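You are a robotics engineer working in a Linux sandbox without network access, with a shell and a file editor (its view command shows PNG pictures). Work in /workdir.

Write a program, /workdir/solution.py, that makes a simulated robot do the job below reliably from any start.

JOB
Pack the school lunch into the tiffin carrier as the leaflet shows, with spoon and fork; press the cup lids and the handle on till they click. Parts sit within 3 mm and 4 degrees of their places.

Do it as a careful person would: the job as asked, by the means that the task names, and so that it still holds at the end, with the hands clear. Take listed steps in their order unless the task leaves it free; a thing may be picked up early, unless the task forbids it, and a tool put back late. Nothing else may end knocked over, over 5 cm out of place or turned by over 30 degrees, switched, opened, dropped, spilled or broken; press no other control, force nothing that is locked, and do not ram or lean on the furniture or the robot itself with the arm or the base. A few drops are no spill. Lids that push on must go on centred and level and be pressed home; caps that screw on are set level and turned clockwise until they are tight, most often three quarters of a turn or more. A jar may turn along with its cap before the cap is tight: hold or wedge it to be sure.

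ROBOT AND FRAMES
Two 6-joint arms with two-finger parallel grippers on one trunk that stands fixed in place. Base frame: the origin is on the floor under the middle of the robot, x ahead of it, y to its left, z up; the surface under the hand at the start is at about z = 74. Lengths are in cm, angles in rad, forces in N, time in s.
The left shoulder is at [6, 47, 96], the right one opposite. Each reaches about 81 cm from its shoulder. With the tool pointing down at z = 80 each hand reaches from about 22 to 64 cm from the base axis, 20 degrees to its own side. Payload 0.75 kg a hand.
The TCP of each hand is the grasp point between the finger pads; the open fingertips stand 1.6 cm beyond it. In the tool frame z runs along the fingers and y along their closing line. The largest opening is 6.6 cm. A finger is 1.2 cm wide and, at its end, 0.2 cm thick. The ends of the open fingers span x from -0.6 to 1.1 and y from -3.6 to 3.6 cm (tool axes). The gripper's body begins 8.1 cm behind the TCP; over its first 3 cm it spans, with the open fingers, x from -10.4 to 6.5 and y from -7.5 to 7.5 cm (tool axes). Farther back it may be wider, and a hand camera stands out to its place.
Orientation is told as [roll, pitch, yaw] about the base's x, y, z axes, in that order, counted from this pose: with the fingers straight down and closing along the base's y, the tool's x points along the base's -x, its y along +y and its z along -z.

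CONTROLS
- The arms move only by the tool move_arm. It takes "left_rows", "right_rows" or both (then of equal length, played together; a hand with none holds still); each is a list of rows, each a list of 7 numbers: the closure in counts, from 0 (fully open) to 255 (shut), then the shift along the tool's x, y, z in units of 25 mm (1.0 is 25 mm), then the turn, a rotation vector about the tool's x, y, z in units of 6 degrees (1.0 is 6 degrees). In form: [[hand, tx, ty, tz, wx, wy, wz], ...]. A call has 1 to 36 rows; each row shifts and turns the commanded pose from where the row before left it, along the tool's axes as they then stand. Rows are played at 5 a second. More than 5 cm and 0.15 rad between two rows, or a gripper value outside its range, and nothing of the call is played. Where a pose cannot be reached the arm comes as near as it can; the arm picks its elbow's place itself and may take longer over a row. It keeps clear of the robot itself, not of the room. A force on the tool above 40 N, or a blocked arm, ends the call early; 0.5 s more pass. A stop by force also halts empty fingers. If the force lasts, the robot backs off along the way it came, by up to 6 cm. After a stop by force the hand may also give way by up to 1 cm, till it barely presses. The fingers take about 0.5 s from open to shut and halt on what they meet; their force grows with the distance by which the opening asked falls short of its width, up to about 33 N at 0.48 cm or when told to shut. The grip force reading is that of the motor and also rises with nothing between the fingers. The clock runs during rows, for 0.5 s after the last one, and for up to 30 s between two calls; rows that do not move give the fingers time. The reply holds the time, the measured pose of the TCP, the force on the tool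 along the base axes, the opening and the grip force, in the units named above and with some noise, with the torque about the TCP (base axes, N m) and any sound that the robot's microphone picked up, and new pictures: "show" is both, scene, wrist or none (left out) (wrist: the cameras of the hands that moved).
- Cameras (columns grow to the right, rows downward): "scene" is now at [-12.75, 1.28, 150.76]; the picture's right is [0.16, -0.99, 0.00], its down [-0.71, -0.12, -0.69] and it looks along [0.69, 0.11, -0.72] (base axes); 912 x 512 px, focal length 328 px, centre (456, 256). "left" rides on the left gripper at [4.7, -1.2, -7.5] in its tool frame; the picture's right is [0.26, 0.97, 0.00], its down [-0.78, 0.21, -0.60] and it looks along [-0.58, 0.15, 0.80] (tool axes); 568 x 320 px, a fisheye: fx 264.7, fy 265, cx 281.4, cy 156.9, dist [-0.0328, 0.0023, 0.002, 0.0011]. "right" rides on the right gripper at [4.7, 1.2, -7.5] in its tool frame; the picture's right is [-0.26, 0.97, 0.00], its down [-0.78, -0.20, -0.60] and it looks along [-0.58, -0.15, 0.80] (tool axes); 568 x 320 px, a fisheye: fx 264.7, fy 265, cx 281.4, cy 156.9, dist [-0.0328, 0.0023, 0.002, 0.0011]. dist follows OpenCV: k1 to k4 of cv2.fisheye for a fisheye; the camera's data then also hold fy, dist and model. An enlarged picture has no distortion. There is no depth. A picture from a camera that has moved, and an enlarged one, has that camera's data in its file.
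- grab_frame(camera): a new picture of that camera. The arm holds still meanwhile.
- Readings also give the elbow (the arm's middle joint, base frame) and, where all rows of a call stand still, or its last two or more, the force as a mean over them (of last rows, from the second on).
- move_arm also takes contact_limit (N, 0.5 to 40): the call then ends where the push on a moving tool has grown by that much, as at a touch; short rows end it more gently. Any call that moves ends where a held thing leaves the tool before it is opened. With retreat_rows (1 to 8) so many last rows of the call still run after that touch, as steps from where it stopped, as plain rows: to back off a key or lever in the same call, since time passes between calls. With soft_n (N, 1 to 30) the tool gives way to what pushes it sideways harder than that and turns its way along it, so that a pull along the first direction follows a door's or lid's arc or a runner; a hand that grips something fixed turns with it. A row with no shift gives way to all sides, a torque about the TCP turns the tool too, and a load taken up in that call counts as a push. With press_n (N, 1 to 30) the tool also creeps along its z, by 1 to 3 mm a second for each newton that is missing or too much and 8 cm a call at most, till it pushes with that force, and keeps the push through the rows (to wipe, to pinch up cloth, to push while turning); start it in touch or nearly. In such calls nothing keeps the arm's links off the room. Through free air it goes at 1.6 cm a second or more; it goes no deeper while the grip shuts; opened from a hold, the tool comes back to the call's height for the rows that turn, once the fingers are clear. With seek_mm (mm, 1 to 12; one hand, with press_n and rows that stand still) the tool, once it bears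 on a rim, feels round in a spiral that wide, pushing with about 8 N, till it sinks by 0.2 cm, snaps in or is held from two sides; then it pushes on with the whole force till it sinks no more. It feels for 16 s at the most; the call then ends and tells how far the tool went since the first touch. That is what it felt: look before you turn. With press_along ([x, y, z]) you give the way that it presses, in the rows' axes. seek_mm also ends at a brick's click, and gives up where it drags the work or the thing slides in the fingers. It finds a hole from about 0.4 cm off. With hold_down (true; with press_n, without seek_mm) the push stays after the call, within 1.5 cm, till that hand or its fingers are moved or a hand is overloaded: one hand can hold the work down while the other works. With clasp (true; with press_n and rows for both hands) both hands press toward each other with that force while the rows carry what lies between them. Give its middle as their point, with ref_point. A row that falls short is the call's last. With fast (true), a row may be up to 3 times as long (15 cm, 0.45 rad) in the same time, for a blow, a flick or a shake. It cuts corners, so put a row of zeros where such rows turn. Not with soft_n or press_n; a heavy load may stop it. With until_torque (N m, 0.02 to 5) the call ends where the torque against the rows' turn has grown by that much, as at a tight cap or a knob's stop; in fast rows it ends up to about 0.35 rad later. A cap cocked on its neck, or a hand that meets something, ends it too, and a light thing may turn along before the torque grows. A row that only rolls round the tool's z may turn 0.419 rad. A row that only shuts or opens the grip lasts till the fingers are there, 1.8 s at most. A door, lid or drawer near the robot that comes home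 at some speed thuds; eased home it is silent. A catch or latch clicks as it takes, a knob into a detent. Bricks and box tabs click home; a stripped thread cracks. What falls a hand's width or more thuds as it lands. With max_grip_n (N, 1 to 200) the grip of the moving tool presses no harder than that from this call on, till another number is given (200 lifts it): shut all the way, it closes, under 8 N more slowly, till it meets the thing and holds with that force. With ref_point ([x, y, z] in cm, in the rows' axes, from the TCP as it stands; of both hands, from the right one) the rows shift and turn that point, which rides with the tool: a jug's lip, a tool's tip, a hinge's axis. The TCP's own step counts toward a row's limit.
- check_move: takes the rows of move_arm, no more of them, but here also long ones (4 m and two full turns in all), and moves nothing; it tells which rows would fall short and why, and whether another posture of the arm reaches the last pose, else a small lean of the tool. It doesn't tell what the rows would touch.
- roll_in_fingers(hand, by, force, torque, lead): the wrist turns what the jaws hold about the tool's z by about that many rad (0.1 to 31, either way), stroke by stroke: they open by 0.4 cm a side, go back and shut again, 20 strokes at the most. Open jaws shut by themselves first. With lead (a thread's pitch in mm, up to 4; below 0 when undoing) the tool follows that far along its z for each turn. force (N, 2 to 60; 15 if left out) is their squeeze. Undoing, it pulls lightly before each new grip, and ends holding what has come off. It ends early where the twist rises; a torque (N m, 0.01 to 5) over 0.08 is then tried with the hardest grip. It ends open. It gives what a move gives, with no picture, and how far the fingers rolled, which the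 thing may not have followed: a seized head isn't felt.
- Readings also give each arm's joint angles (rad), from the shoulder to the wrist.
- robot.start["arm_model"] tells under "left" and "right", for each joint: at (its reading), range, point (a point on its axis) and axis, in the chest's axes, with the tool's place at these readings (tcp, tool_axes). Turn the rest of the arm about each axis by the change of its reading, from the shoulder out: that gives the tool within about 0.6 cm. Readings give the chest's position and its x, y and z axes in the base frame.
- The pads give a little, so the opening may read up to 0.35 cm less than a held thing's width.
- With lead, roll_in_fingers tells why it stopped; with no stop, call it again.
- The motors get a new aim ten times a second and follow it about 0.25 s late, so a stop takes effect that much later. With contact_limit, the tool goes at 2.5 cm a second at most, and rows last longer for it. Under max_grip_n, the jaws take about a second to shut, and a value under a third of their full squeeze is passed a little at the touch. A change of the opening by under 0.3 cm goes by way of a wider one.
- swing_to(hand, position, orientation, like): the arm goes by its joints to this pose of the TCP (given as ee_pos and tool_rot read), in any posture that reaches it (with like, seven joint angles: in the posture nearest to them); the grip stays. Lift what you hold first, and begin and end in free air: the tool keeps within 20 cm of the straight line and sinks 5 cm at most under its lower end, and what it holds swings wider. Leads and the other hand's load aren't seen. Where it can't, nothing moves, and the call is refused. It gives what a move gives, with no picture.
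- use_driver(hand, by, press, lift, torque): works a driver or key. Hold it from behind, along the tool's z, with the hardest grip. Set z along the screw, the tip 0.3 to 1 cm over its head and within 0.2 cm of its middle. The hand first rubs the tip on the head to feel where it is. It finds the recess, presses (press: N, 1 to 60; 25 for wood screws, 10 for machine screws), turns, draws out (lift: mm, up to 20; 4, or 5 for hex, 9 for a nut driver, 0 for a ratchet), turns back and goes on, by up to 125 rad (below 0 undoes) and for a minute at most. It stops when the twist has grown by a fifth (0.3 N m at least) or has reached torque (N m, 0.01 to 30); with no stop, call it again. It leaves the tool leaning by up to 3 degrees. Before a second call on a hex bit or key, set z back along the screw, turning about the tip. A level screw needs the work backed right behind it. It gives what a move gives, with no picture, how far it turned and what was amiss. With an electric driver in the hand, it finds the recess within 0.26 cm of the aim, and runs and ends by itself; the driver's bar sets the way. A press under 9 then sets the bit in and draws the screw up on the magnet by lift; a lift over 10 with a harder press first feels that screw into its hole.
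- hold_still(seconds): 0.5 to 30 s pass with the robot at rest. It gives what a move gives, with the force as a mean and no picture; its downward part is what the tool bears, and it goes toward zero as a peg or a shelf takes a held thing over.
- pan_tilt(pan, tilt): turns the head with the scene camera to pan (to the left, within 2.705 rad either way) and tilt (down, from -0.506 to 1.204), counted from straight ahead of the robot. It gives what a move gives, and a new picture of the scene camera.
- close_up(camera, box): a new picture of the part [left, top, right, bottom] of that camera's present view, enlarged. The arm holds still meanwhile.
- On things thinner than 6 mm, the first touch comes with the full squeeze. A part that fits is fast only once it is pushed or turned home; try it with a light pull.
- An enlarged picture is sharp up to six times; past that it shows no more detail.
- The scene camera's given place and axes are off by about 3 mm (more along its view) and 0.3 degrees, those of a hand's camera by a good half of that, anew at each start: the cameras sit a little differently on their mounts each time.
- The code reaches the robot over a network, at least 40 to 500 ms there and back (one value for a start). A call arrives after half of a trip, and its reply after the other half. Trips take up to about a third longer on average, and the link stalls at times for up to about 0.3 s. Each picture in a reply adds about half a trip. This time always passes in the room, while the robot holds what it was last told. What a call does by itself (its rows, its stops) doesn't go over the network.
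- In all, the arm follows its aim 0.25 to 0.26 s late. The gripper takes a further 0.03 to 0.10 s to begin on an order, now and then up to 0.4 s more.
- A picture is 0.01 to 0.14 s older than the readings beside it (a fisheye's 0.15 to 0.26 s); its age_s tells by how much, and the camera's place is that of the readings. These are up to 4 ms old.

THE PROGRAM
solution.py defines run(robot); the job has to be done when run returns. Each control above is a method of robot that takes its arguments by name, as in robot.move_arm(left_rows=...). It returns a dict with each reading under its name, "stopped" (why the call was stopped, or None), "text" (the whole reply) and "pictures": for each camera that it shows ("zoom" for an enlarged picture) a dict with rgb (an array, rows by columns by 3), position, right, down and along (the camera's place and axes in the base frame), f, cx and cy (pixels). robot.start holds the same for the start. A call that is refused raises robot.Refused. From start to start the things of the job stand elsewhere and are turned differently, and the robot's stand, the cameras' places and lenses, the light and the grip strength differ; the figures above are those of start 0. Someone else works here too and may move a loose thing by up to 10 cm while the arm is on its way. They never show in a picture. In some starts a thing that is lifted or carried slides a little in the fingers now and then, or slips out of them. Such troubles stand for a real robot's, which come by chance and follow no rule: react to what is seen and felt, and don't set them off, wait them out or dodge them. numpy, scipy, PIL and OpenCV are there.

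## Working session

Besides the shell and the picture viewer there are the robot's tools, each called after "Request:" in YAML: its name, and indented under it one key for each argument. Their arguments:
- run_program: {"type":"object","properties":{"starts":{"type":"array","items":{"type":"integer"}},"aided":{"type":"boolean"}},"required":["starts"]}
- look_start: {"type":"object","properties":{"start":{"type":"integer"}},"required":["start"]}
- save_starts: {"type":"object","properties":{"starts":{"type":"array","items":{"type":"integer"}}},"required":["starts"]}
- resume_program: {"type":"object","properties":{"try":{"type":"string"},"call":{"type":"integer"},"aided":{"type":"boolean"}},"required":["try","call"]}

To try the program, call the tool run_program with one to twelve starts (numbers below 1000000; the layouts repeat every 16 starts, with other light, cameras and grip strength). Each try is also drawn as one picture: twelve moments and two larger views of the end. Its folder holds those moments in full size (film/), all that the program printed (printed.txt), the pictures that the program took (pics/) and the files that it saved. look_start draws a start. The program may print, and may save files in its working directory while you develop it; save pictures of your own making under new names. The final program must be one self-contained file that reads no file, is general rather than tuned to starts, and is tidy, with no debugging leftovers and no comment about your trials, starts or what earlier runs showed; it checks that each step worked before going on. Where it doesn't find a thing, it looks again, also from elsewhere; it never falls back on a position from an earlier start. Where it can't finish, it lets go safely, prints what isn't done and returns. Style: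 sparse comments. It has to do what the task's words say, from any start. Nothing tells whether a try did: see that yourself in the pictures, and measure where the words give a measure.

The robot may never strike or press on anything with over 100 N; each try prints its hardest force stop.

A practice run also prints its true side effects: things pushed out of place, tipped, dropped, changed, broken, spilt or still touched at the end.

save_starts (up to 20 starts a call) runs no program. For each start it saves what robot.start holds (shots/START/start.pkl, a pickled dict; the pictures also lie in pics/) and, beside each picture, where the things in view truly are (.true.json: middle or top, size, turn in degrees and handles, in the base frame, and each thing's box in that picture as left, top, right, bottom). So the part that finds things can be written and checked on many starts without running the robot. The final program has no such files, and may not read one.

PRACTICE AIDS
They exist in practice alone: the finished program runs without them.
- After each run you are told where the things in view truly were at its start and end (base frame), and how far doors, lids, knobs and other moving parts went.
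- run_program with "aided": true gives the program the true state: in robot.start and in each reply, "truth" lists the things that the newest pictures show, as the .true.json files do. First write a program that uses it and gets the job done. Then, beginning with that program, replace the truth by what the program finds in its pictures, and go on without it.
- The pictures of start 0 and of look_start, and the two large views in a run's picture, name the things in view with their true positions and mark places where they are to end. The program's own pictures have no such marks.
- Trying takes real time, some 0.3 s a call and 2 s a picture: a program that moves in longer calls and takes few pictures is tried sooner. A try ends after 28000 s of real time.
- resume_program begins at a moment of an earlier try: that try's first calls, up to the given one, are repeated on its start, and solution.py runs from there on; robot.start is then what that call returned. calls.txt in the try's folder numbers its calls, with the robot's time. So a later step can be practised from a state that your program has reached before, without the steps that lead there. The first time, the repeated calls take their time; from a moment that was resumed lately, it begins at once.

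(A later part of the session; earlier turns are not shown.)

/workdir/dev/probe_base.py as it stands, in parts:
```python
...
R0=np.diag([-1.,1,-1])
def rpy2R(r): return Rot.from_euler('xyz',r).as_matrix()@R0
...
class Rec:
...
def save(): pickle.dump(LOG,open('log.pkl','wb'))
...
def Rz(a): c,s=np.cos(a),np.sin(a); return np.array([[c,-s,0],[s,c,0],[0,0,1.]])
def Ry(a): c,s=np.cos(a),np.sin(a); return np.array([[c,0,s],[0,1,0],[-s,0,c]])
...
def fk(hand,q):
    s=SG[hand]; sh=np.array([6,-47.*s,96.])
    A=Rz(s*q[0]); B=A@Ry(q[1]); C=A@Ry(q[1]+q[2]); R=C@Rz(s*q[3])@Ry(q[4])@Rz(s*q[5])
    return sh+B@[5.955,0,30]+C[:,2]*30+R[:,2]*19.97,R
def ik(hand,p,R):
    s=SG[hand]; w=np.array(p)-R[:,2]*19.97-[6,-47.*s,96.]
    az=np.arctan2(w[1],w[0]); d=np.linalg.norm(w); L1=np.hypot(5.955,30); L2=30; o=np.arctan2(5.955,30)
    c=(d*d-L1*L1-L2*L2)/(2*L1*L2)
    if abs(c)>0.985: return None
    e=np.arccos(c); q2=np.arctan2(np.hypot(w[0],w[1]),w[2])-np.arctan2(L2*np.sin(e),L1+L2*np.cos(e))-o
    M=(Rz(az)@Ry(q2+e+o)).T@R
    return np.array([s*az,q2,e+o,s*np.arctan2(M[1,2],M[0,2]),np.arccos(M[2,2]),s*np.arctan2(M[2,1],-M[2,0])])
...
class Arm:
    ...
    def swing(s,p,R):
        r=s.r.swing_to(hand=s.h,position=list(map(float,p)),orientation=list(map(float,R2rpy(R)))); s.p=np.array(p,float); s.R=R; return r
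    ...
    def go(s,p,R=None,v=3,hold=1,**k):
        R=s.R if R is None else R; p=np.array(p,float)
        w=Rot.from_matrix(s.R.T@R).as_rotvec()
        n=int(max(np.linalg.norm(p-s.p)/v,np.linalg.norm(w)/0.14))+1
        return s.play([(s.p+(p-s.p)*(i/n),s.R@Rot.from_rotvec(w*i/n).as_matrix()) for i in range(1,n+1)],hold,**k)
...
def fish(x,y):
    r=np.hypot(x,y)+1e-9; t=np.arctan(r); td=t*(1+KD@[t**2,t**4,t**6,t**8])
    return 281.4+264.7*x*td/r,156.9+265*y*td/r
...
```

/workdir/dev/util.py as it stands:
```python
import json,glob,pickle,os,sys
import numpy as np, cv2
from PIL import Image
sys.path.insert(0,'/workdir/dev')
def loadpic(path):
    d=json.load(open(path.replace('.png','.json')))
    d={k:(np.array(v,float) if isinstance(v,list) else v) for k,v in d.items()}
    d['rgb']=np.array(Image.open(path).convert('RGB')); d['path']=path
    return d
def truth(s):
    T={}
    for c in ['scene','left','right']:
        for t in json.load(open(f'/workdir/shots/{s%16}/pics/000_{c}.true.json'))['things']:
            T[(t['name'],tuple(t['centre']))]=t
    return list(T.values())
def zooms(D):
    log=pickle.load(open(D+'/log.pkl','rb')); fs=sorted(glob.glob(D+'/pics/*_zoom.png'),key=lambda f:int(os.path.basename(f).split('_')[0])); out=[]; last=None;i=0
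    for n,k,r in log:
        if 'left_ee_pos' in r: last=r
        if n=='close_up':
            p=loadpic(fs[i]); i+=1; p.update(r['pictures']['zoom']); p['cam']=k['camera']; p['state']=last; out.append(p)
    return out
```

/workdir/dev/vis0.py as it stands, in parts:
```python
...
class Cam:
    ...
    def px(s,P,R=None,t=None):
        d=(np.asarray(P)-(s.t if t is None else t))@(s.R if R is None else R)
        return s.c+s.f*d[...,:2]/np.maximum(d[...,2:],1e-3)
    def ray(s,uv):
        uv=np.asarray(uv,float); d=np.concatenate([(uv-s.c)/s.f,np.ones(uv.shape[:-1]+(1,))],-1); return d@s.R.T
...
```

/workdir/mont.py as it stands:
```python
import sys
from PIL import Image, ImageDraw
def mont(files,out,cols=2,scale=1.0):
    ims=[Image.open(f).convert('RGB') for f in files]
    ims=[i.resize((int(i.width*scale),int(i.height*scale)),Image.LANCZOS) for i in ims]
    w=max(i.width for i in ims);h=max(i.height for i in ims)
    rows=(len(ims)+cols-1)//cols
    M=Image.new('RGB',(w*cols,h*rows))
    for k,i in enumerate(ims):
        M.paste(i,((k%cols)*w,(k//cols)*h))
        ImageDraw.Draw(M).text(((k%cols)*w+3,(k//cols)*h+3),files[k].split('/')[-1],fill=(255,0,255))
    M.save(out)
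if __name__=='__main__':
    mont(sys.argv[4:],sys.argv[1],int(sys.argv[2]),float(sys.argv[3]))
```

Request:
run_program:
  starts: [2]

```text
start 2: the program ran to its end; ended at 208 s after 163 calls; force stops 0; side effects: none; picture: runs/006_start2/film.png
truly, at the start (base frame, cm): tiffin carrier frame middle [52.9, 22.5, 83.8], turned -90.0 degrees; noodle tin middle [55.1, 38.8, 76.8], turned 94.0 degrees; plain tin middle [57.8, 54.4, 76.8], turned 83.0 degrees; divided tin middle [56.4, 5.9, 76.8], turned 104.0 degrees; tiffin carrier lid middle [59.3, -10.5, 75.4], turned 102.0 degrees; boiled egg half middle [34.5, 38.4, 75.3], turned -90.0 degrees; boiled egg half middle [35.9, 48.8, 75.3], turned -148.0 degrees; sweet rice fritter middle [31.1, 25.8, 75.4], turned -62.0 degrees; sweet rice fritter middle [29.2, 42.3, 75.6], turned 97.0 degrees; sweet rice fritter middle [32.7, 60.1, 75.4], turned -64.0 degrees; sweet rice fritter middle [63.2, 20.8, 75.4], turned -119.0 degrees; stew cup middle [42.6, 10.3, 75.5], turned 68.0 degrees; sauce cup middle [43.8, -0.3, 75.5], turned 78.0 degrees; tiffin spoon middle [35.0, -11.8, 81.1], turned -88.0 degrees; tiffin fork middle [41.4, -11.6, 81.1], turned -88.0 degrees; carrier handle middle [41.7, 22.0, 76.4], turned -100.0 degrees
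truly, at the end (base frame, cm): tiffin carrier frame middle [52.9, 22.5, 83.8], turned -90.0 degrees; noodle tin middle [55.1, 38.8, 76.8], turned 94.0 degrees; plain tin middle [57.8, 54.4, 76.8], turned 83.0 degrees; divided tin middle [56.4, 5.9, 76.8], turned 104.0 degrees; tiffin carrier lid middle [59.3, -10.5, 75.4], turned 102.0 degrees; boiled egg half middle [34.5, 38.4, 75.3], turned -90.0 degrees; boiled egg half middle [35.9, 48.8, 75.3], turned -148.0 degrees; sweet rice fritter middle [31.1, 25.8, 75.4], turned -62.0 degrees; sweet rice fritter middle [29.2, 42.3, 75.6], turned 97.0 degrees; sweet rice fritter middle [32.7, 60.1, 75.4], turned -64.0 degrees; sweet rice fritter middle [63.2, 20.8, 75.4], turned -119.0 degrees; stew cup middle [42.6, 10.3, 75.5], turned 68.0 degrees; sauce cup middle [43.8, -0.3, 75.5], turned 78.0 degrees; tiffin spoon middle [35.0, -11.8, 81.1], turned -88.0 degrees; tiffin fork middle [41.4, -11.6, 81.1], turned -88.0 degrees; carrier handle middle [41.7, 22.0, 76.4], turned -100.0 degrees
4 [0 0 0 0 0 0] [ 0.8  8.7 16.3  0.4  0.   2.7] [0.2, -0.7, -0.1]
j4 [ 0  0  0  0 -4  0] [-0.4  9.5 15.   0.3 -6.8  1.5] [1.5, 0.4, 1.1]
j4 [ 0  0  0  0 -8  0] [-0.5  9.9 14.5  0.3 -6.7  1.5] [-3.7, 1.3, -1.0]
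j4 [  0   0   0   0 -12   0] [ -0.8  10.1  14.2   0.1 -13.8   1.2] [1.7, -1.4, 0.6]
j4 [  0   0   0   0 -16   0] [ -0.8  10.1  14.2   0.1 -13.8   1.2] [-1.9, 0.4, -0.6]
j4 [  0   0   0   0 -20   0] [  0.2   9.1  15.5  -0.1 -21.4   2.2] [-1.8, 0.5, 0.4]
j4 [0 0 0 0 0 0] [-0.  10.  14.  -3.6 -5.1  2.5] [-0.1, 0.0, -1.0]
j5 [ 0  0  0  0  0 40] [ 0.2 11.  12.6 -4.2 -2.1 36.8] [-0.6, 1.2, -1.3]
j5 [ 0  0  0  0  0 40] [ 0.4 11.1 12.2 -4.2 -1.7 37. ] [-1.2, 0.2, -0.5]
j5 [ 0  0  0  0  0 40] [ 0.4 11.1 12.2 -4.2 -1.7 37. ] [-1.1, 0.7, -0.9]
j5 [  0   0   0   0   0 -40] [ -0.3   9.2  13.8   0.1  -3.3 -35.3] [-1.0, 0.2, -0.8]
j5 [  0   0   0   0   0 -40] [ -0.3   9.1  13.6   0.1  -3.  -35.3] [-0.3, 0.4, -0.7]
j5 [0 0 0 0 0 0] [ 0.1  9.7 12.8 -0.6 -0.3 -2.9] [-0.9, 1.2, -0.8]
j5 [0 0 0 0 0 0] [ 0.1  9.6 12.5 -0.6 -0.  -2.9] [-2.0, 0.4, -0.2]
j5 [0 0 0 0 0 4] [-0.3  9.9 12.2 -0.6  0.1 -3.2] [-1.2, 1.2, -1.0]
j5 [0 0 0 0 0 8] [-0.4 10.2 11.8  0.1  2.1  1.5] [-3.1, 0.8, -0.3]
j5 [ 0  0  0  0  0 12] [-1.  10.5 12.4  0.8  3.   3.8] [-3.5, 1.7, -0.4]
j5 [ 0  0  0  0  0 16] [-0.7 10.5 12.   0.8  3.4  4.1] [-2.3, 1.3, -0.9]
j5 [ 0  0  0  0  0 20] [-0.  10.4 11.5  0.8 -3.2 15.8] [0.7, -0.5, 0.6]
j5 [ 0  0  0  0  0 24] [ 0.3 10.9 11.   0.3 -2.  21.2] [1.2, -0.1, 0.6]
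j5 [ 0  0  0  0  0 28] [ 0.3 10.9 11.   0.3 -2.  21.2] [1.1, 0.2, 1.4]
j5 [ 0  0  0  0  0 24] [ 0.4 10.7 11.7  0.3 -2.5 21.3] [0.9, -0.4, 1.8]
j5 [ 0  0  0  0  0 20] [ 0.4 10.7 12.   0.3 -2.8 21.3] [-0.1, 0.6, 0.3]
j5 [ 0  0  0  0  0 16] [ 0.5 10.1 12.9  0.3 -3.  21.4] [-0.3, -0.6, -1.0]
j5 [ 0  0  0  0  0 12] [-0.4 10.7 12.   1.8 -1.2 16.3] [0.8, 0.2, 0.4]
j5 [0 0 0 0 0 8] [-0.  10.6 12.5  1.7 -1.6 10.7] [-1.6, 1.4, -1.0]
j5 [0 0 0 0 0 4] [-0.3 10.8 12.   1.6 -1.2 10.4] [-0.9, 0.1, -0.2]
j5 [0 0 0 0 0 0] [-0.5 11.8 11.   2.2  0.7  6.1] [2.4, -1.4, 0.9]
j5 [ 0  0  0  0  0 -4] [ 0.4 11.4 11.4  0.2  1.2  5.3] [1.0, 0.8, 0.8]
j5 [ 0  0  0  0  0 -8] [ 0.5 11.1 11.9  0.2  1.1  4.3] [-1.8, 0.5, -0.8]
j5 [  0   0   0   0   0 -12] [ -0.4  11.3  11.3   0.7   4.3 -11.6] [-4.6, 0.2, -1.2]
j5 [  0   0   0   0   0 -16] [ -0.4  11.3  11.3   0.7   4.3 -11.6] [-1.1, 0.1, 0.0]
j5 [  0   0   0   0   0 -20] [ -0.1  11.4  12.8   0.6  -7.6 -16.3] [4.7, -1.0, 1.9]
j5 [0 0 0 0 0 0] [ 0.4 11.  13.6 -0.1 -7.9 -1.7] [5.5, -2.2, 1.1]
```

```bash
cd /workdir; python3 - <<'EOF'
import re,numpy as np
L=[[float(x) for x in re.findall(r'-?\d+\.?\d*',l[3:])] for l in open('runs/006_start2/printed.txt') if l.startswith('j')]
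A=np.array(L).reshape(6,27,-1)
np.set_printoptions(linewidth=250,suppress=True)
print(A[0,:,0].astype(int))
for j in range(6): print(j,' '.join('%5.1f'%x for x in A[j,:,6+j]))
print('others while j0, j5')
for j in range(1,6): print(j,' '.join('%5.1f'%x for x in A[0,:,6+j]))
for j in range(0,5): print(j,' '.join('%5.1f'%x for x in A[5,:,6+j]))
EOF
```

```text
[ 40  40  40 -40 -40   0   0   4   8  12  16  20  24  28  24  20  16  12   8   4   0  -4  -8 -12 -16 -20   0]
0  38.5  38.6  38.3 -44.4 -44.6  -7.5  -7.5  -3.7   0.5   5.8   9.3  13.8  18.6  23.2  23.2  22.8  21.2  16.3  13.4   9.8   4.1   2.6  -0.8  -6.4 -12.4 -17.4  -5.9
1  42.6  42.8  42.8  -6.7  -7.0   8.8   8.9  10.5  11.3  18.6  18.8  26.8  26.1  34.4  34.8  34.7  33.5  34.1  33.9  27.1  26.7  19.0  18.5  14.0  11.3   8.5   7.8
2  36.0  37.2  38.2 -27.3 -27.5   5.9   6.9  12.4  11.1  15.3  23.3  29.0  32.1  36.9  36.9  37.1  36.8  35.5  28.7  26.6  19.2  18.4  10.8   9.0   4.8   2.0  11.5
3  38.4  38.4  38.4 -34.2 -36.1  -0.5  -0.5  -0.5   4.3   8.8  13.7  16.6  16.6  25.8  25.8  21.3  21.3  10.1  10.1   8.2   8.2  -4.0  -4.0  -4.0 -15.6 -15.6   1.4
4  38.2  38.4  39.5 -35.9 -35.4  -3.7  -3.8  -4.2   4.8   4.8  13.3  19.2  21.1  21.0  21.0  21.0  11.3  11.1  11.1   0.0   0.0  -6.8  -6.7 -13.8 -13.8 -21.4  -5.1
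5  36.8  37.0  37.0 -35.3 -35.3  -2.9  -2.9  -3.2   1.5   3.8   4.1  15.8  21.2  21.2  21.3  21.3  21.4  16.3  10.7  10.4   6.1   5.3   4.3 -11.6 -11.6 -16.3  -1.7
others while j0, j5
1   7.0   6.8   7.8   7.2   7.9   8.7   8.5   8.1   7.4   9.0   8.4   9.1   8.6   9.1  10.2   9.7  10.0   8.7   8.9   8.9  12.1  11.6  11.8  12.7  12.4  11.8  12.0
2   4.9   5.8   4.8   8.1   7.7  12.1  13.0  14.6  15.2  13.4  14.2  14.2  13.9  14.5  13.4  14.1  13.7  14.4  14.5  13.8   7.8   8.8   8.2   7.0   7.9   8.5   9.1
3  -1.3  -1.3  -0.7   1.2   1.5   2.8   2.8   2.2   2.2   2.2   2.2   0.3   0.3   0.3   0.9   0.9   0.5   0.2   0.8  -0.5  -0.6  -0.9  -1.9  -1.0  -0.1  -0.1  -0.1
4   1.0   0.3   2.2  -1.0  -0.4  -4.9  -5.6  -8.7  -8.6  -8.4  -8.6  -8.7  -7.9  -9.1  -7.1  -7.3  -5.0  -5.4  -3.8  -0.6   5.4   3.9   4.6   7.8  -3.6  -3.5  -4.4
5   0.6   0.7   0.4  -3.7  -3.8  -3.0  -2.9  -2.1  -0.9  -1.5  -0.1   1.8   1.5   0.1   0.0  -0.4  -0.9  -1.8  -0.8  -1.2  -0.9  -0.3  -0.6  -0.4  -0.5  -3.4  -0.9
0   0.2   0.4   0.4  -0.3  -0.3   0.1   0.1  -0.3  -0.4  -1.0  -0.7  -0.0   0.3   0.3   0.4   0.4   0.5  -0.4  -0.0  -0.3  -0.5   0.4   0.5  -0.4  -0.4  -0.1   0.4
1  11.0  11.1  11.1   9.2   9.1   9.7   9.6   9.9  10.2  10.5  10.5  10.4  10.9  10.9  10.7  10.7  10.1  10.7  10.6  10.8  11.8  11.4  11.1  11.3  11.3  11.4  11.0
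2  12.6  12.2  12.2  13.8  13.6  12.8  12.5  12.2  11.8  12.4  12.0  11.5  11.0  11.0  11.7  12.0  12.9  12.0  12.5  12.0  11.0  11.4  11.9  11.3  11.3  12.8  13.6
3  -4.2  -4.2  -4.2   0.1   0.1  -0.6  -0.6  -0.6   0.1   0.8   0.8   0.8   0.3   0.3   0.3   0.3   0.3   1.8   1.7   1.6   2.2   0.2   0.2   0.7   0.7   0.6  -0.1
4  -2.1  -1.7  -1.7  -3.3  -3.0  -0.3  -0.0   0.1   2.1   3.0   3.4  -3.2  -2.0  -2.0  -2.5  -2.8  -3.0  -1.2  -1.6  -1.2   0.7   1.2   1.1   4.3   4.3  -7.6  -7.9
```

```bash
cd /workdir/dev; cat > t6.py <<'EOF'
from util import *
from probe_base import *
np.set_printoptions(linewidth=250,suppress=True)
log=pickle.load(open('/workdir/runs/006_start2/log.pkl','rb'))
rows=[]
for n,k,r in log:
    if n=='swing_to': p=np.array(k['position']);R=rpy2R(k['orientation'])
    if n=='move_arm':
        for row in k['left_rows']:
            p=p+R@row[1:4]*2.5; R=R@Rot.from_rotvec(np.radians(6)*np.array(row[4:])).as_matrix()
        rows.append(np.r_[(r['left_ee_pos']-p)*10,Rot.from_matrix(rpy2R(r['left_tool_rot'])@R.T).as_rotvec()*1e3,r['t']])
A=np.array(rows); A[1:,6]=np.diff(A[:,6]); A=A.reshape(6,27,7)
for j in (0,4,5):
    print('j',j)
    for i in range(7): print('xyzRPYt'[i],' '.join('%5.1f'%x for x in A[j,:,i]))
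print(log[20][2]['text'])
EOF
python3 t6.py
```

```text
j 0
x  -0.8  -0.9  -1.0  -1.1  -1.1  -0.9  -1.0  -0.7  -0.9  -0.6  -0.7  -0.6  -0.8  -0.8  -1.4  -2.0  -2.6  -2.6  -3.1  -3.5  -2.9  -3.2  -3.1  -3.3  -1.2  -1.2  -0.2
y   1.2   1.2   1.2   1.9   1.9   2.9   2.9   3.1   3.0   2.4   2.6   2.8   2.5   2.3   0.6  -0.7  -1.5  -1.0  -1.5  -1.2  -0.7  -1.7  -1.7  -1.2  -1.2  -0.7   2.6
z  -4.3  -4.5  -4.6  -5.3  -5.5  -7.1  -7.3  -7.6  -7.5  -7.6  -7.6  -7.9  -7.6  -8.0  -8.1  -8.1  -8.1  -7.8  -7.9  -7.7  -7.2  -7.3  -7.2  -7.2  -7.4  -7.3  -7.6
R   5.5   5.5   5.5   2.4   2.4   2.0   2.0   2.0   2.1   2.1   2.2   4.2   4.3   4.4   4.4   4.3   5.3   5.3   5.2   7.2   8.1   8.0   8.9   8.8   4.8   4.7   5.0
P  11.8  11.8  13.8  14.1  15.1  16.0  16.0  14.0  14.0  14.0  14.0  13.9  13.9  13.9  15.9  15.9  17.9  16.9  18.9  20.9  24.0  23.0  23.0  26.1  16.1  16.1  16.0
Y   2.0   2.0   2.0   1.0   1.0   5.0   5.0   6.0   7.0   5.0   7.0   8.0   7.0   5.0   1.0  -3.0  -6.0  -6.0  -6.0  -7.1  -5.1  -7.1  -8.1  -6.1  -4.0  -6.0   5.0
t   2.5   1.3   1.3   1.2   1.3   1.3   1.3   1.2   1.3   1.3   1.2   1.3   1.3   1.3   1.2   1.3   1.3   1.2   1.3   1.4   1.3   1.3   1.2   1.3   1.3   1.3   1.2
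j 4
x  -2.3  -2.4  -2.4  -3.0  -2.9  -1.5  -1.6  -0.9  -2.0  -1.2  -2.2  -2.4  -1.9  -1.3  -2.0  -2.8  -1.8  -2.7  -3.5  -2.9  -3.7  -2.7  -3.3  -2.6  -3.4  -3.1  -1.8
y   1.2   1.2   1.2   1.9   1.8   0.7   0.7   0.5   0.7   0.4   1.0   0.5   0.4   0.2   0.4   0.6   0.6   0.8   1.0   0.5   0.7   0.9   1.2   1.1   1.3   0.9   1.3
z  -7.7  -7.6  -7.6  -8.0  -7.9  -7.7  -7.7  -7.8  -7.8  -7.8  -7.8  -7.7  -7.8  -7.8  -7.8  -7.7  -7.9  -7.9  -7.9  -8.3  -8.3  -8.3  -8.3  -8.3  -8.3  -8.3  -8.2
R   7.2   7.2   7.2  11.8  11.8   7.0   7.0   5.8   6.6   5.5   5.3   6.1   4.9   3.7   4.9   6.1   5.3   6.4   7.6   5.8   7.0   6.2   7.3   6.5   7.7   6.9   9.0
P  19.8  19.8  20.8  24.2  24.2  17.0  17.0  13.2  18.4  14.5  19.7  20.9  19.1  15.2  19.1  22.9  17.7  21.5  25.4  20.2  24.0  20.8  24.7  21.5  25.3  22.1  17.0
Y   1.4   1.4   1.4   1.1   1.1   0.9   0.9   0.9   1.9   1.9   1.8   1.8   1.8   1.8   1.8   1.8   1.8   1.8   1.8   1.9   1.9   2.0   2.0   2.0   2.0   2.0   1.9
t   1.3   1.3   1.4   1.3   1.3   1.2   1.3   1.3   1.3   1.2   1.3   1.3   1.3   1.2   1.3   1.3   1.3   1.2   1.3   1.3   1.2   1.3   1.3   1.3   1.2   1.3   1.3
j 5
x  -2.0  -2.0  -2.0  -2.3  -2.3  -2.6  -2.6  -2.5  -2.8  -3.1  -3.1  -1.8  -1.9  -1.9  -2.0  -2.0  -2.2  -2.3  -2.4  -2.3  -2.4  -2.6  -2.7  -3.1  -3.1  -1.2  -1.4
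y   1.4   1.3   1.3   0.8   0.8   0.9   0.9   1.0   1.0   1.2   1.1   0.4   0.4   0.4   0.4   0.4   0.4   0.5   0.4   0.5   0.5   0.6   0.6   1.0   1.0   0.3   0.3
z  -8.2  -8.1  -8.1  -7.8  -7.7  -7.7  -7.6  -7.6  -7.6  -7.9  -7.8  -7.6  -7.7  -7.7  -7.8  -7.9  -7.9  -7.9  -8.0  -7.9  -8.0  -8.0  -8.0  -7.9  -7.9  -8.4  -8.5
R  10.3  10.3  10.3   5.7   5.7   7.0   7.0   7.0   6.9   6.8   6.7   4.7   5.6   5.5   5.6   5.6   5.6   4.7   4.8   4.8   4.9   7.0   7.0   7.3   7.3   4.3   5.0
P  19.4  19.4  19.4  18.8  18.8  21.0  21.0  21.0  23.0  25.1  25.1  18.1  19.1  19.1  19.1  19.1  19.1  21.1  21.0  21.0  23.0  23.0  23.0  25.9  25.9  15.9  16.0
Y  -4.1  -4.1  -4.1   5.0   5.0  -3.1  -3.1  -7.1  -6.1  -7.1 -11.1  -4.0  -3.1  -7.1  -3.1   0.9   4.9   4.9   2.9   6.9   6.9   8.9  11.9   0.9   4.9   4.0  -2.0
t   1.3   1.2   1.3   1.3   1.3   1.2   1.3   1.3   1.2   1.3   1.3   1.3   1.2   1.3   1.3   1.3   1.2   1.3   1.3   1.2   1.4   1.2   1.3   1.3   1.2   1.3   1.3
t: 25.4
left_ee_pos: [44.59, 34.54, 99.21]
left_tool_rot: [0.005, 0.019, -0.014]
left_force: [-4.1, 0.7, -1.9]
left_mean force: [-3.36, 0.28, -1.45]
left_ft_torque: [-0.09, -0.13, 0.04]
left_finger_gap: 6.59
left_finger_force: 0.0
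left_joint angles: [0.312, 0.187, 0.0, 1.559, 0.0, 1.417, 0.297]
left_elbow: [16.66, 43.34, 124.23]
right_ee_pos: [28.76, -1.31, 106.16]
right_tool_rot: [-0.021, 0.012, 0.005]
right_force: [0.9, 2.3, 0.6]
right_mean force: [0.58, 1.66, 0.96]
right_ft_torque: [-0.05, -0.03, -0.04]
right_finger_gap: 6.61
right_finger_force: 0.1
right_joint angles: [1.108, 0.675, 0.0, 0.541, 0.002, 1.951, 1.101]
right_elbow: [16.43, -25.9, 115.7]
left joints allow a turn about the tool's z of: [3.316, -2.618]
chest position: [-0.03, 0.01, 96.0]
chest axes: [[1.0, 0.0, 0.0], [0.0, 1.0, 0.0], [0.0, 0.0, 1.0]]
head pan, tilt: [0.201, 0.796]
```

```bash
cd /workdir
cat >> dev/probe_base.py <<'EOF'
CAMR={'left':np.array([[.2549,-.7762,-.5767],[.967,.205,.1514],[.0007,-.5963,.8028]]),'right':np.array([[-.2549,-.7762,-.5767],[.967,-.205,-.1514],[-.0007,-.5963,.8028]])}
CAMT={'left':np.array([4.68,-1.23,-7.53]),'right':np.array([4.68,1.23,-7.53])}
def box_at(x,y,half):
    c=np.array(fish(x,y)); best=None
    def ext(w):
        pts=[]
        for u in (c[0]-w,c[0]+w):
            for v in (c[1]-2,c[1]+2):
                d=np.array([(u-281.4)/264.7,(v-156.9)/265]); td=np.linalg.norm(d)+1e-9; t=td*(1+.034*td*td); pts.append(d/td*np.tan(min(t,1.3)))
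        return np.ptp(pts,axis=0).max()/2
    w=min(range(6,280),key=lambda w:abs(ext(w)-half))
    return [int(c[0]-w),int(c[1]-2),int(c[0]+w),int(c[1]+2)]
EOF
cat dev/probe_base.py > solution.py; cat >> solution.py <<'EOF'
OFF={'left':np.radians([-1.13,.41,-.75,3.76,-1.5,3.72]),'right':np.zeros(6)}; BASE={'left':np.array([-.89,.36,0]),'right':np.zeros(3)}
def run(robot):
    robot=Rec(robot)
    L=Arm(robot,'left'); Rr=Arm(robot,'right')
    Rr.swing([30,-35,105],R0); L.swing([35,30,104],R0)
    def put(A,p,R,via=None):
        q=ik(A.h,np.array(p)-BASE[A.h]+[0,0,.8],R); A.go(*fk(A.h,q-OFF[A.h]),hold=3)
    def shot(A,P,size):
        st=robot.last; q=ik(A.h,st[A.h+'_ee_pos'],rpy2R(st[A.h+'_tool_rot'])); p,R=fk(A.h,q+OFF[A.h]); p=p+BASE[A.h]
        d=CAMR[A.h].T@(R.T@(np.array(P)-p)-CAMT[A.h]); b=box_at(d[0]/d[2],d[1]/d[2],size/2/d[2])
        try: r=robot.close_up(camera=A.h,box=b); print(P,b,r['text'][:10])
        except robot.r.Refused as e: print(P,b,e)
    # leaflet
    put(L,[62,22,101],Ry(-.6)@R0)
    for y in (31,22,13,5):
        for x,z in ((80,94),(78,87)): shot(L,[x,y,z],11)
    for y in (31,20,8): shot(L,[76,y,79.5],13)
    # posts from above
    put(L,[52,27,99],R0); shot(L,[52.9,29.5,91],7)
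    put(L,[52,17,99],Ry(-.15)@R0); shot(L,[52.9,15.5,91],7)
    put(L,[44,22,99],R0); put(L,[44,22,90],R0); shot(L,[41.7,22,76],18); shot(L,[40.6,15.9,74.3],5); shot(L,[52.9,22.5,75],17)
    put(L,[38,22,86],Ry(-.75)@R0); shot(L,[52.9,22.5,84],26); shot(L,[52.9,29.5,89],11); shot(L,[52.9,15.5,89],11)
    put(L,[33,22,79],Ry(-.75)@R0); shot(L,[41.7,22,76],17); shot(L,[52.9,22.5,75],17); shot(L,[55.1,38.8,76],15);  shot(L,[42.6,10.3,75.5],7)
    put(L,[38,32,100],R0); put(L,[52,38,100],Rz(-1.57)@Ry(-.5)@R0); shot(L,[52.9,28.6,89],12)
    put(L,[45,30,100],R0); put(L,[37,10,96],Rz(-1.3)@Ry(-.5)@R0);put(L,[36,6,84],Rz(-1.3)@Ry(-.7)@R0)
    shot(L,[35,-11.8,82],16); shot(L,[41.4,-11.6,82],16); shot(L,[59.3,-10.5,75.4],15)
    put(L,[34,16,79],Rz(-1.3)@Ry(-.7)@R0); shot(L,[34.5,9.5,74.5],9)
    put(L,[38,16,99],R0); put(L,[56,7,97],Rz(-.6)@Ry(-.4)@R0); shot(L,[56.4,5.9,78],15)
    save()
EOF
```

```text
(no output)
```

Request:
run_program:
  starts: [2]

```text
start 2: the program crashed; ended at 49 s after 44 calls; force stops 0; side effects: none; picture: runs/007_start2/film.png
truly, at the start (base frame, cm): tiffin carrier frame middle [52.9, 22.5, 83.8], turned -90.0 degrees; noodle tin middle [55.1, 38.8, 76.8], turned 94.0 degrees; plain tin middle [57.8, 54.4, 76.8], turned 83.0 degrees; divided tin middle [56.4, 5.9, 76.8], turned 104.0 degrees; tiffin carrier lid middle [59.3, -10.5, 75.4], turned 102.0 degrees; boiled egg half middle [34.5, 38.4, 75.3], turned -90.0 degrees; boiled egg half middle [35.9, 48.8, 75.3], turned -148.0 degrees; sweet rice fritter middle [31.1, 25.8, 75.4], turned -62.0 degrees; sweet rice fritter middle [29.2, 42.3, 75.6], turned 97.0 degrees; sweet rice fritter middle [32.7, 60.1, 75.4], turned -64.0 degrees; sweet rice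 fritter middle [63.2, 20.8, 75.4], turned -119.0 degrees; stew cup middle [42.6, 10.3, 75.5], turned 68.0 degrees; sauce cup middle [43.8, -0.3, 75.5], turned 78.0 degrees; tiffin spoon middle [35.0, -11.8, 81.1], turned -88.0 degrees; tiffin fork middle [41.4, -11.6, 81.1], turned -88.0 degrees; carrier handle middle [41.7, 22.0, 76.4], turned -100.0 degrees
truly, at the end (base frame, cm): tiffin carrier frame middle [52.9, 22.5, 83.8], turned -90.0 degrees; noodle tin middle [55.1, 38.8, 76.8], turned 94.0 degrees; plain tin middle [57.8, 54.4, 76.8], turned 83.0 degrees; divided tin middle [56.4, 5.9, 76.8], turned 104.0 degrees; tiffin carrier lid middle [59.3, -10.5, 75.4], turned 102.0 degrees; boiled egg half middle [34.5, 38.4, 75.3], turned -90.0 degrees; boiled egg half middle [35.9, 48.8, 75.3], turned -148.0 degrees; sweet rice fritter middle [31.1, 25.8, 75.4], turned -62.0 degrees; sweet rice fritter middle [29.2, 42.3, 75.6], turned 97.0 degrees; sweet rice fritter middle [32.7, 60.1, 75.4], turned -64.0 degrees; sweet rice fritter middle [63.2, 20.8, 75.4], turned -119.0 degrees; stew cup middle [42.6, 10.3, 75.5], turned 68.0 degrees; sauce cup middle [43.8, -0.3, 75.5], turned 78.0 degrees; tiffin spoon middle [35.0, -11.8, 81.1], turned -88.0 degrees; tiffin fork middle [41.4, -11.6, 81.1], turned -88.0 degrees; carrier handle middle [41.7, 22.0, 76.4], turned -100.0 degrees
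[80, 31, 94] [284, 167, 376, 171] 5.87 times
[78, 31, 87] [296, 107, 384, 111] 5.95 times
[80, 22, 94] [202, 151, 302, 155] 5.52 times
[78, 22, 87] [218, 88, 314, 92] 5.68 times
[80, 13, 94] [129, 135, 217, 139] 5.22 times
[78, 13, 87] [146, 73, 232, 77] 5.40 times
[80, 5, 94] [79, 123, 147, 127] 4.98 times
[78, 5, 87] [96, 65, 164, 69] 5.16 times
[76, 31, 79.5] [299, 51, 393, 55] 5.20 times
[76, 20, 79.5] [210, 29, 314, 33] 4.87 times
[76, 8, 79.5] [129, 14, 215, 18] 4.56 times
[52.9, 29.5, 91] [259, 100, 373, 104] 4.71 times
[52.9, 15.5, 91] [194, 58, 308, 62] 4.56 times
[41.7, 22, 76] [179, 23, 389, 27] 2.28 times
[40.6, 15.9, 74.3] [190, -4, 244, 0] -4 is not a number from 0 to 320
[52.9, 22.5, 75] [178, 133, 342, 137] 3.30 times
[52.9, 22.5, 84] [127, 154, 385, 158] 1.98 times
[52.9, 29.5, 89] [263, 220, 377, 224] 4.66 times
[52.9, 15.5, 89] [117, 193, 223, 197] 4.21 times
[41.7, 22, 76] [146, 113, 376, 117] 2.25 times
[52.9, 22.5, 75] [181, 138, 329, 142] 3.68 times
[55.1, 38.8, 76] [324, 176, 424, 180] 4.84 times
[42.6, 10.3, 75.5] [85, 83, 149, 87] 5.21 times
[52.9, 28.6, 89] [221, 82, 357, 86] 3.95 times
[35, -11.8, 82] [121, 151, 265, 155] 3.34 times
[41.4, -11.6, 82] [178, 166, 326, 170] 3.67 times
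[59.3, -10.5, 75.4] [335, 150, 429, 154] 5.03 times
[34.5, 9.5, 74.5] [189, 102, 327, 106] 3.91 times
Traceback (most recent call last):
  File "solution.py", line 112, in run
    put(L,[38,16,99],R0); put(L,[56,7,97],Rz(-.6)@Ry(-.4)@R0); shot(L,[56.4,5.9,78],15)
                          ~~~^^^^^^^^^^^^^^^^^^^^^^^^^^^^^^^^
  File "solution.py", line 91, in put
    q=ik(A.h,np.array(p)-BASE[A.h]+[0,0,.8],R); A.go(*fk(A.h,q-OFF[A.h]),hold=3)
                                                             ~^~~~~~~~~
TypeError: unsupported operand type(s) for -: 'NoneType' and 'float'
```

```bash
cd /workdir/dev; cat > t7.py <<'EOF'
from vis0 import *
fs=sorted(glob.glob('/workdir/runs/007_start2/pics/*_zoom.png')); print([os.path.basename(f)[:3] for f in fs])
C=[Cam(loadpic(f)) for f in fs[:11]]
c0=C[0]; F=1500
# virtual camera that faces the leaflet
al=np.array([.95,0,-.31]); al/=np.linalg.norm(al); rt=np.array([0,-1.,0]); dn=np.cross(al,rt); V=np.column_stack([rt,dn,al])
u,v=np.meshgrid(np.arange(-1100,1500),np.arange(-500,1300))
D=np.stack([u/F,v/F,u*0+1.],-1)@V.T
M=np.zeros(u.shape+(3,),np.uint8); best=np.full(u.shape,-1.)
for c in C:
    uv=c.px(c.t+D).astype(np.float32); m=np.minimum(uv,567-uv).min(2)
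    im=cv2.remap(c.rgb,uv[...,0],uv[...,1],cv2.INTER_CUBIC); k=(m>best)&(m>0); M[k]=im[k]; best[k]=m[k]
Image.fromarray(M).save('leafmos.png'); Image.fromarray(M).resize((1300,900),Image.LANCZOS).save('/workdir/pics/a.png')
EOF
python3 t7.py
```

```text
['005', '006', '007', '008', '009', '010', '011', '012', '013', '014', '015', '018', '020', '024', '025', '027', '028', '029', '032', '033', '034', '035', '039', '044', '045', '046', '049']
```

View /workdir/pics/a.png

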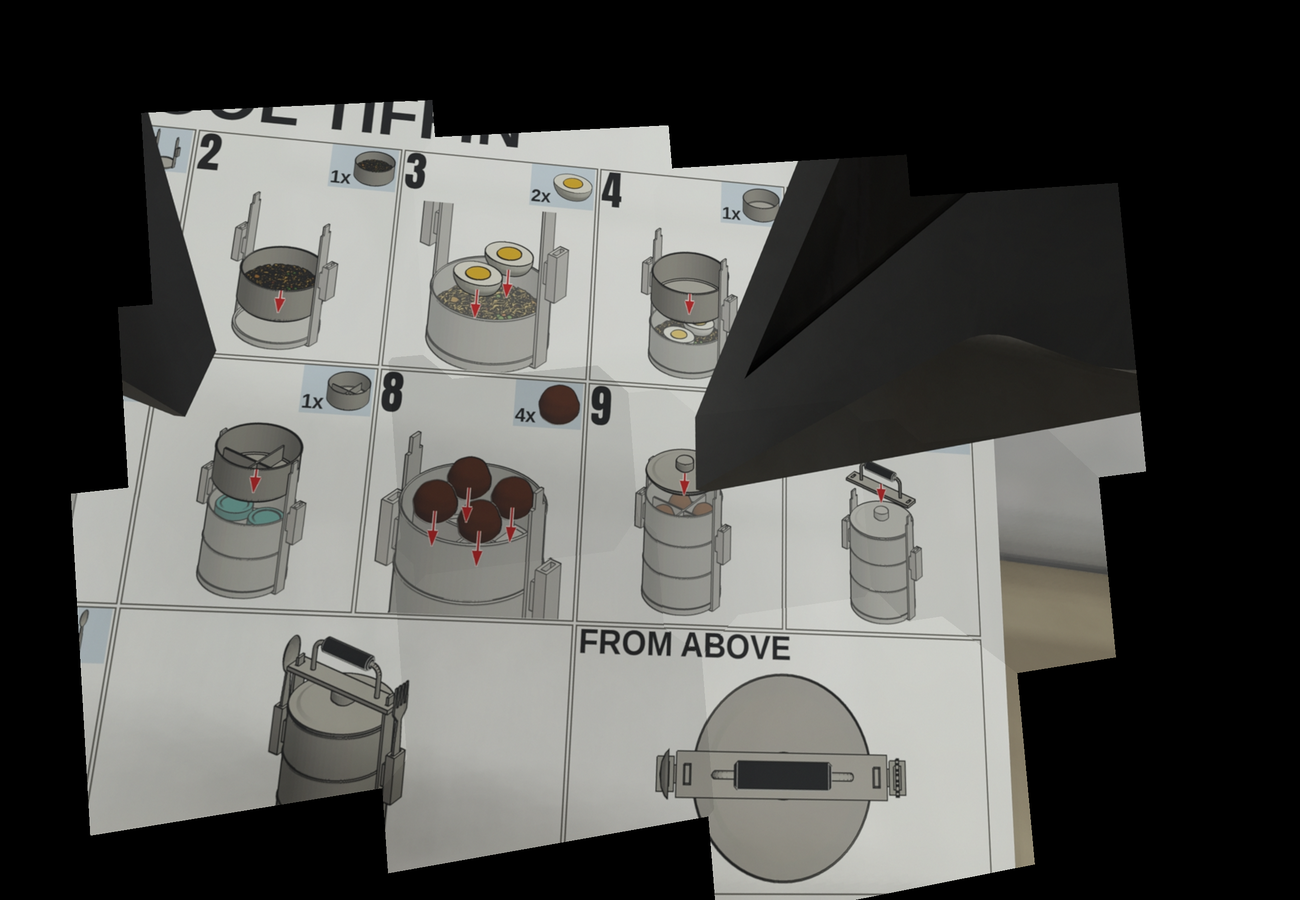

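```bash
cd /workdir/dev; cat > t8.py <<'EOF'
from vis0 import *
D='/workdir/runs/002_start2/pics/'
C=[Cam(loadpic(D+f'00{i}_zoom.png')) for i in (4,5,6,7,8)]
c=C[0]
cor=np.array([[88,50],[688,81],[651,507],[78,466]],float)
r=c.ray(cor)
def P(x): 
    R=Rot.from_rotvec(x[:3]).as_matrix()@np.column_stack([[0,-1,0],[0,0,-1],[1,0,0]]); return np.array([[0,0,0],[x[6],0,0],[x[6],x[7],0],[0,x[7],0]])@R.T+x[3:6],R
s=least_squares(lambda x: np.r_[(c.px(P(x)[0])-cor).ravel(),(P(x)[0][2:,2]-74.2)*20],[0,.2,0,80,38,100,38,27])
pts,R=P(s.x); print(np.round(pts,1),s.x[6:],np.round(s.fun,1))
k=60; u,v=np.meshgrid(np.arange(int(s.x[6]*k))/k,np.arange(int(s.x[7]*k))/k)
W=np.stack([u,v,u*0],-1)@R.T+s.x[3:6]
M=np.zeros(u.shape+(3,),np.uint8)
for c in C:
    uv=c.px(W).astype(np.float32); m=np.minimum(uv,np.array([911,511])-uv).min(2)>1
    M[m]=cv2.remap(c.rgb,uv[...,0],uv[...,1],cv2.INTER_CUBIC)[m]
Image.fromarray(M).save('leaf.png'); print(M.shape)
h,w=M.shape[:2]
def panel(i): 
    x0=int(w*(.022+.191*((i-1)%5))); y0=int(h*(.105+.287*((i-1)//5))); im=cv2.resize(M[y0:y0+int(h*.29),x0:x0+int(w*.195)],None,fx=1.3,fy=1.3,interpolation=cv2.INTER_CUBIC); print(i,x0,y0,im.shape); return im
Image.fromarray(np.vstack([np.hstack([panel(i) for i in (3,4,5)]),np.hstack([panel(i) for i in (6,7,8)])])).save('/workdir/pics/a.png')
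EOF
python3 t8.py
```

```text
[[ 82.4  46.  100.1]
 [ 88.5   4.5 100.1]
 [ 73.4   2.3  74.2]
 [ 67.4  43.9  74.2]] [42.01345414 30.01340487] [ 0.1  0.5  0.2 -0.4 -0.2  0.1 -0.1 -0.2 -0.1  0.1]
(1800, 2520, 3)
3 1018 189 (679, 638, 3)
4 1499 189 (679, 638, 3)
5 1980 189 (679, 638, 3)
6 55 705 (679, 638, 3)
7 536 705 (679, 638, 3)
8 1018 705 (679, 638, 3)
```

View /workdir/pics/a.png

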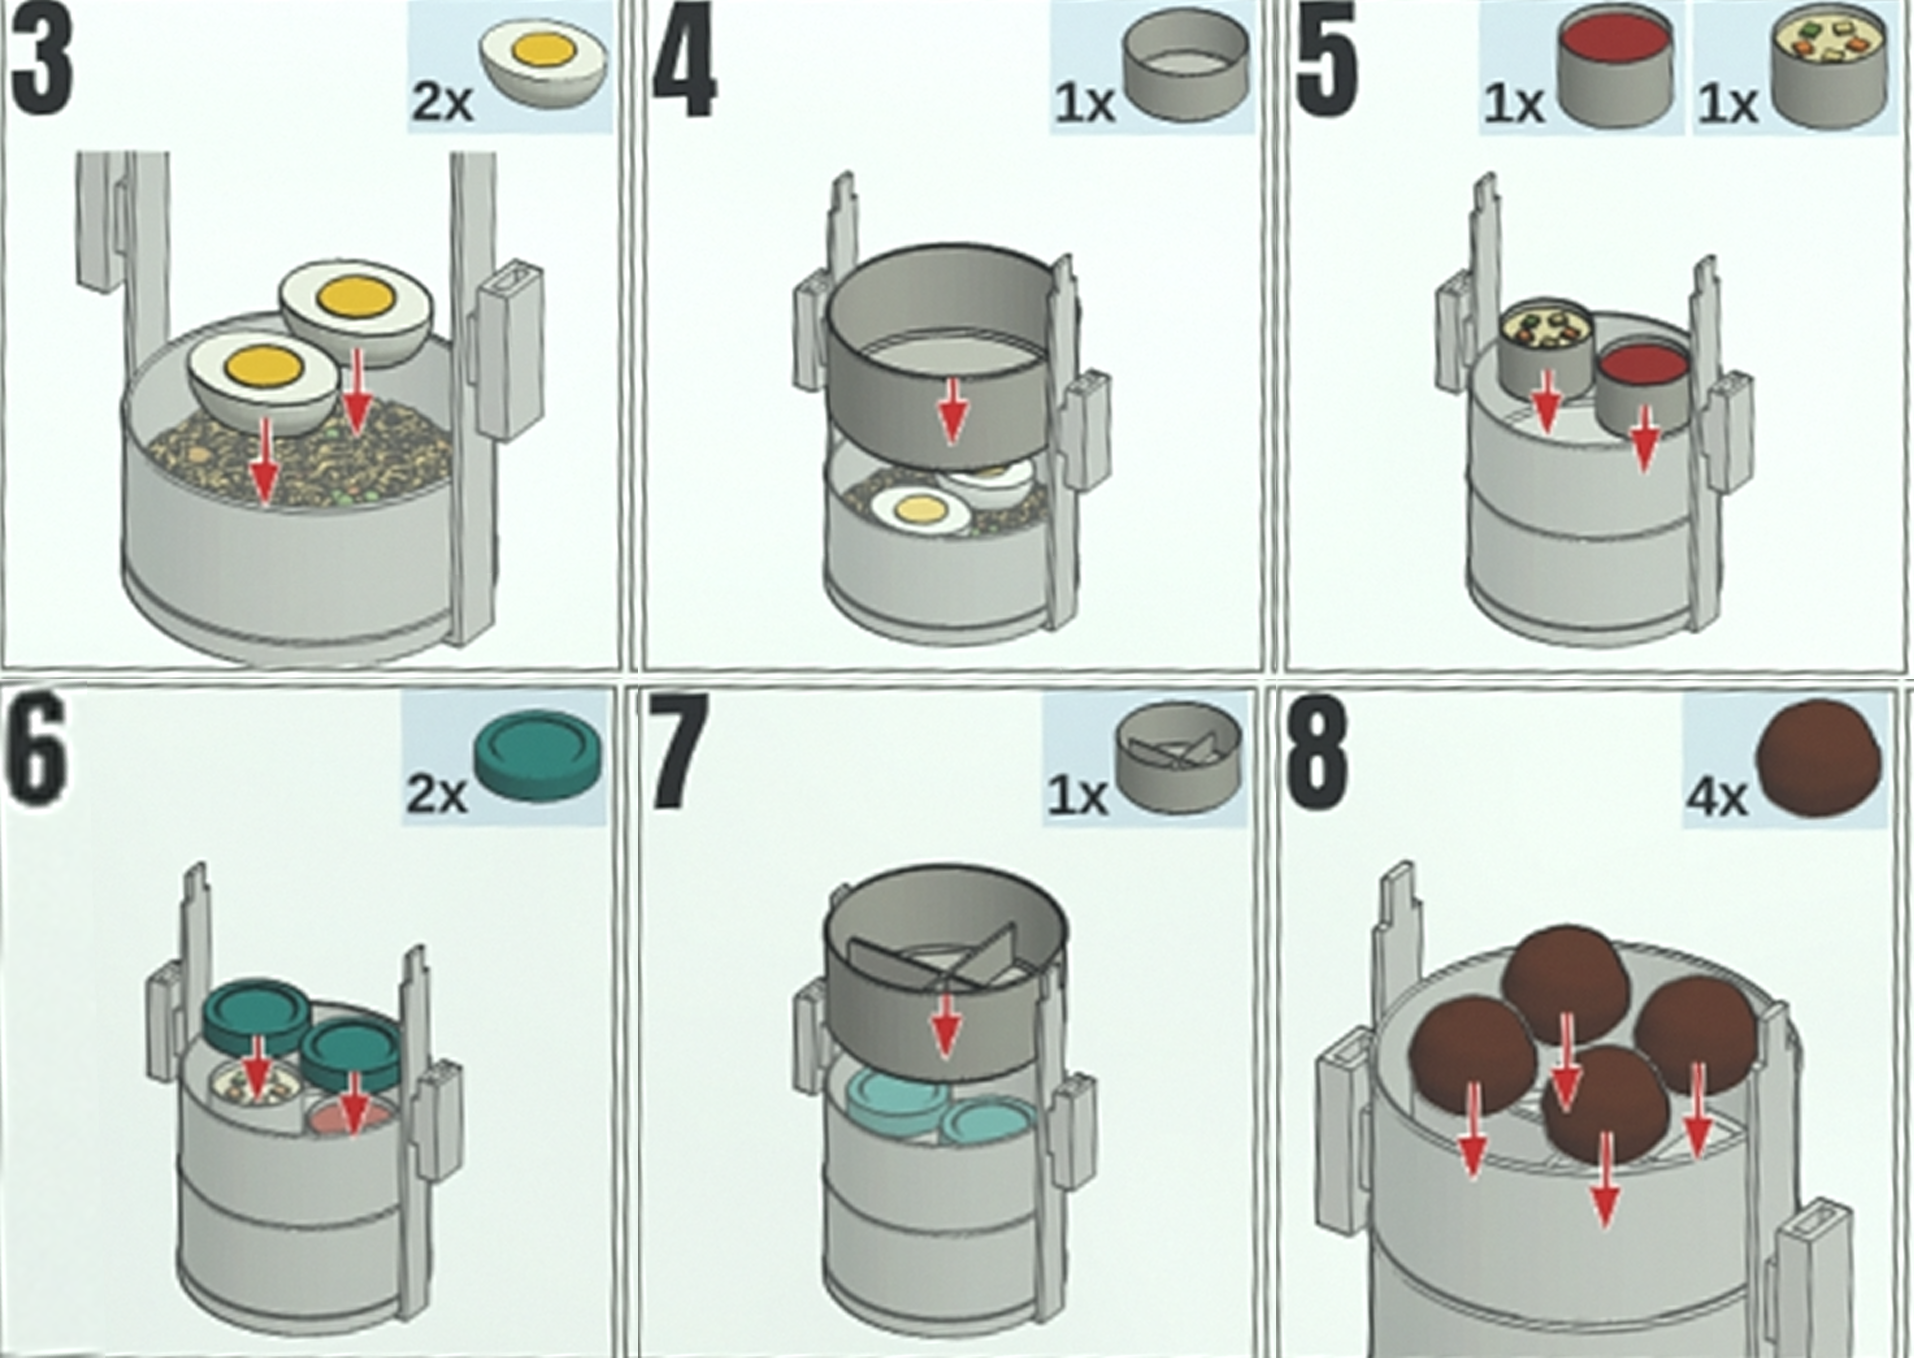

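```bash
cd /workdir
D=runs/007_start2/pics; python3 mont.py pics/a.png 3 1 $D/0{18,20,24,27,28,39}_zoom.png;  python3 mont.py pics/b.png 3 1 $D/0{32,33,44,45,46,49}_zoom.png
```

```text
(no output)
```

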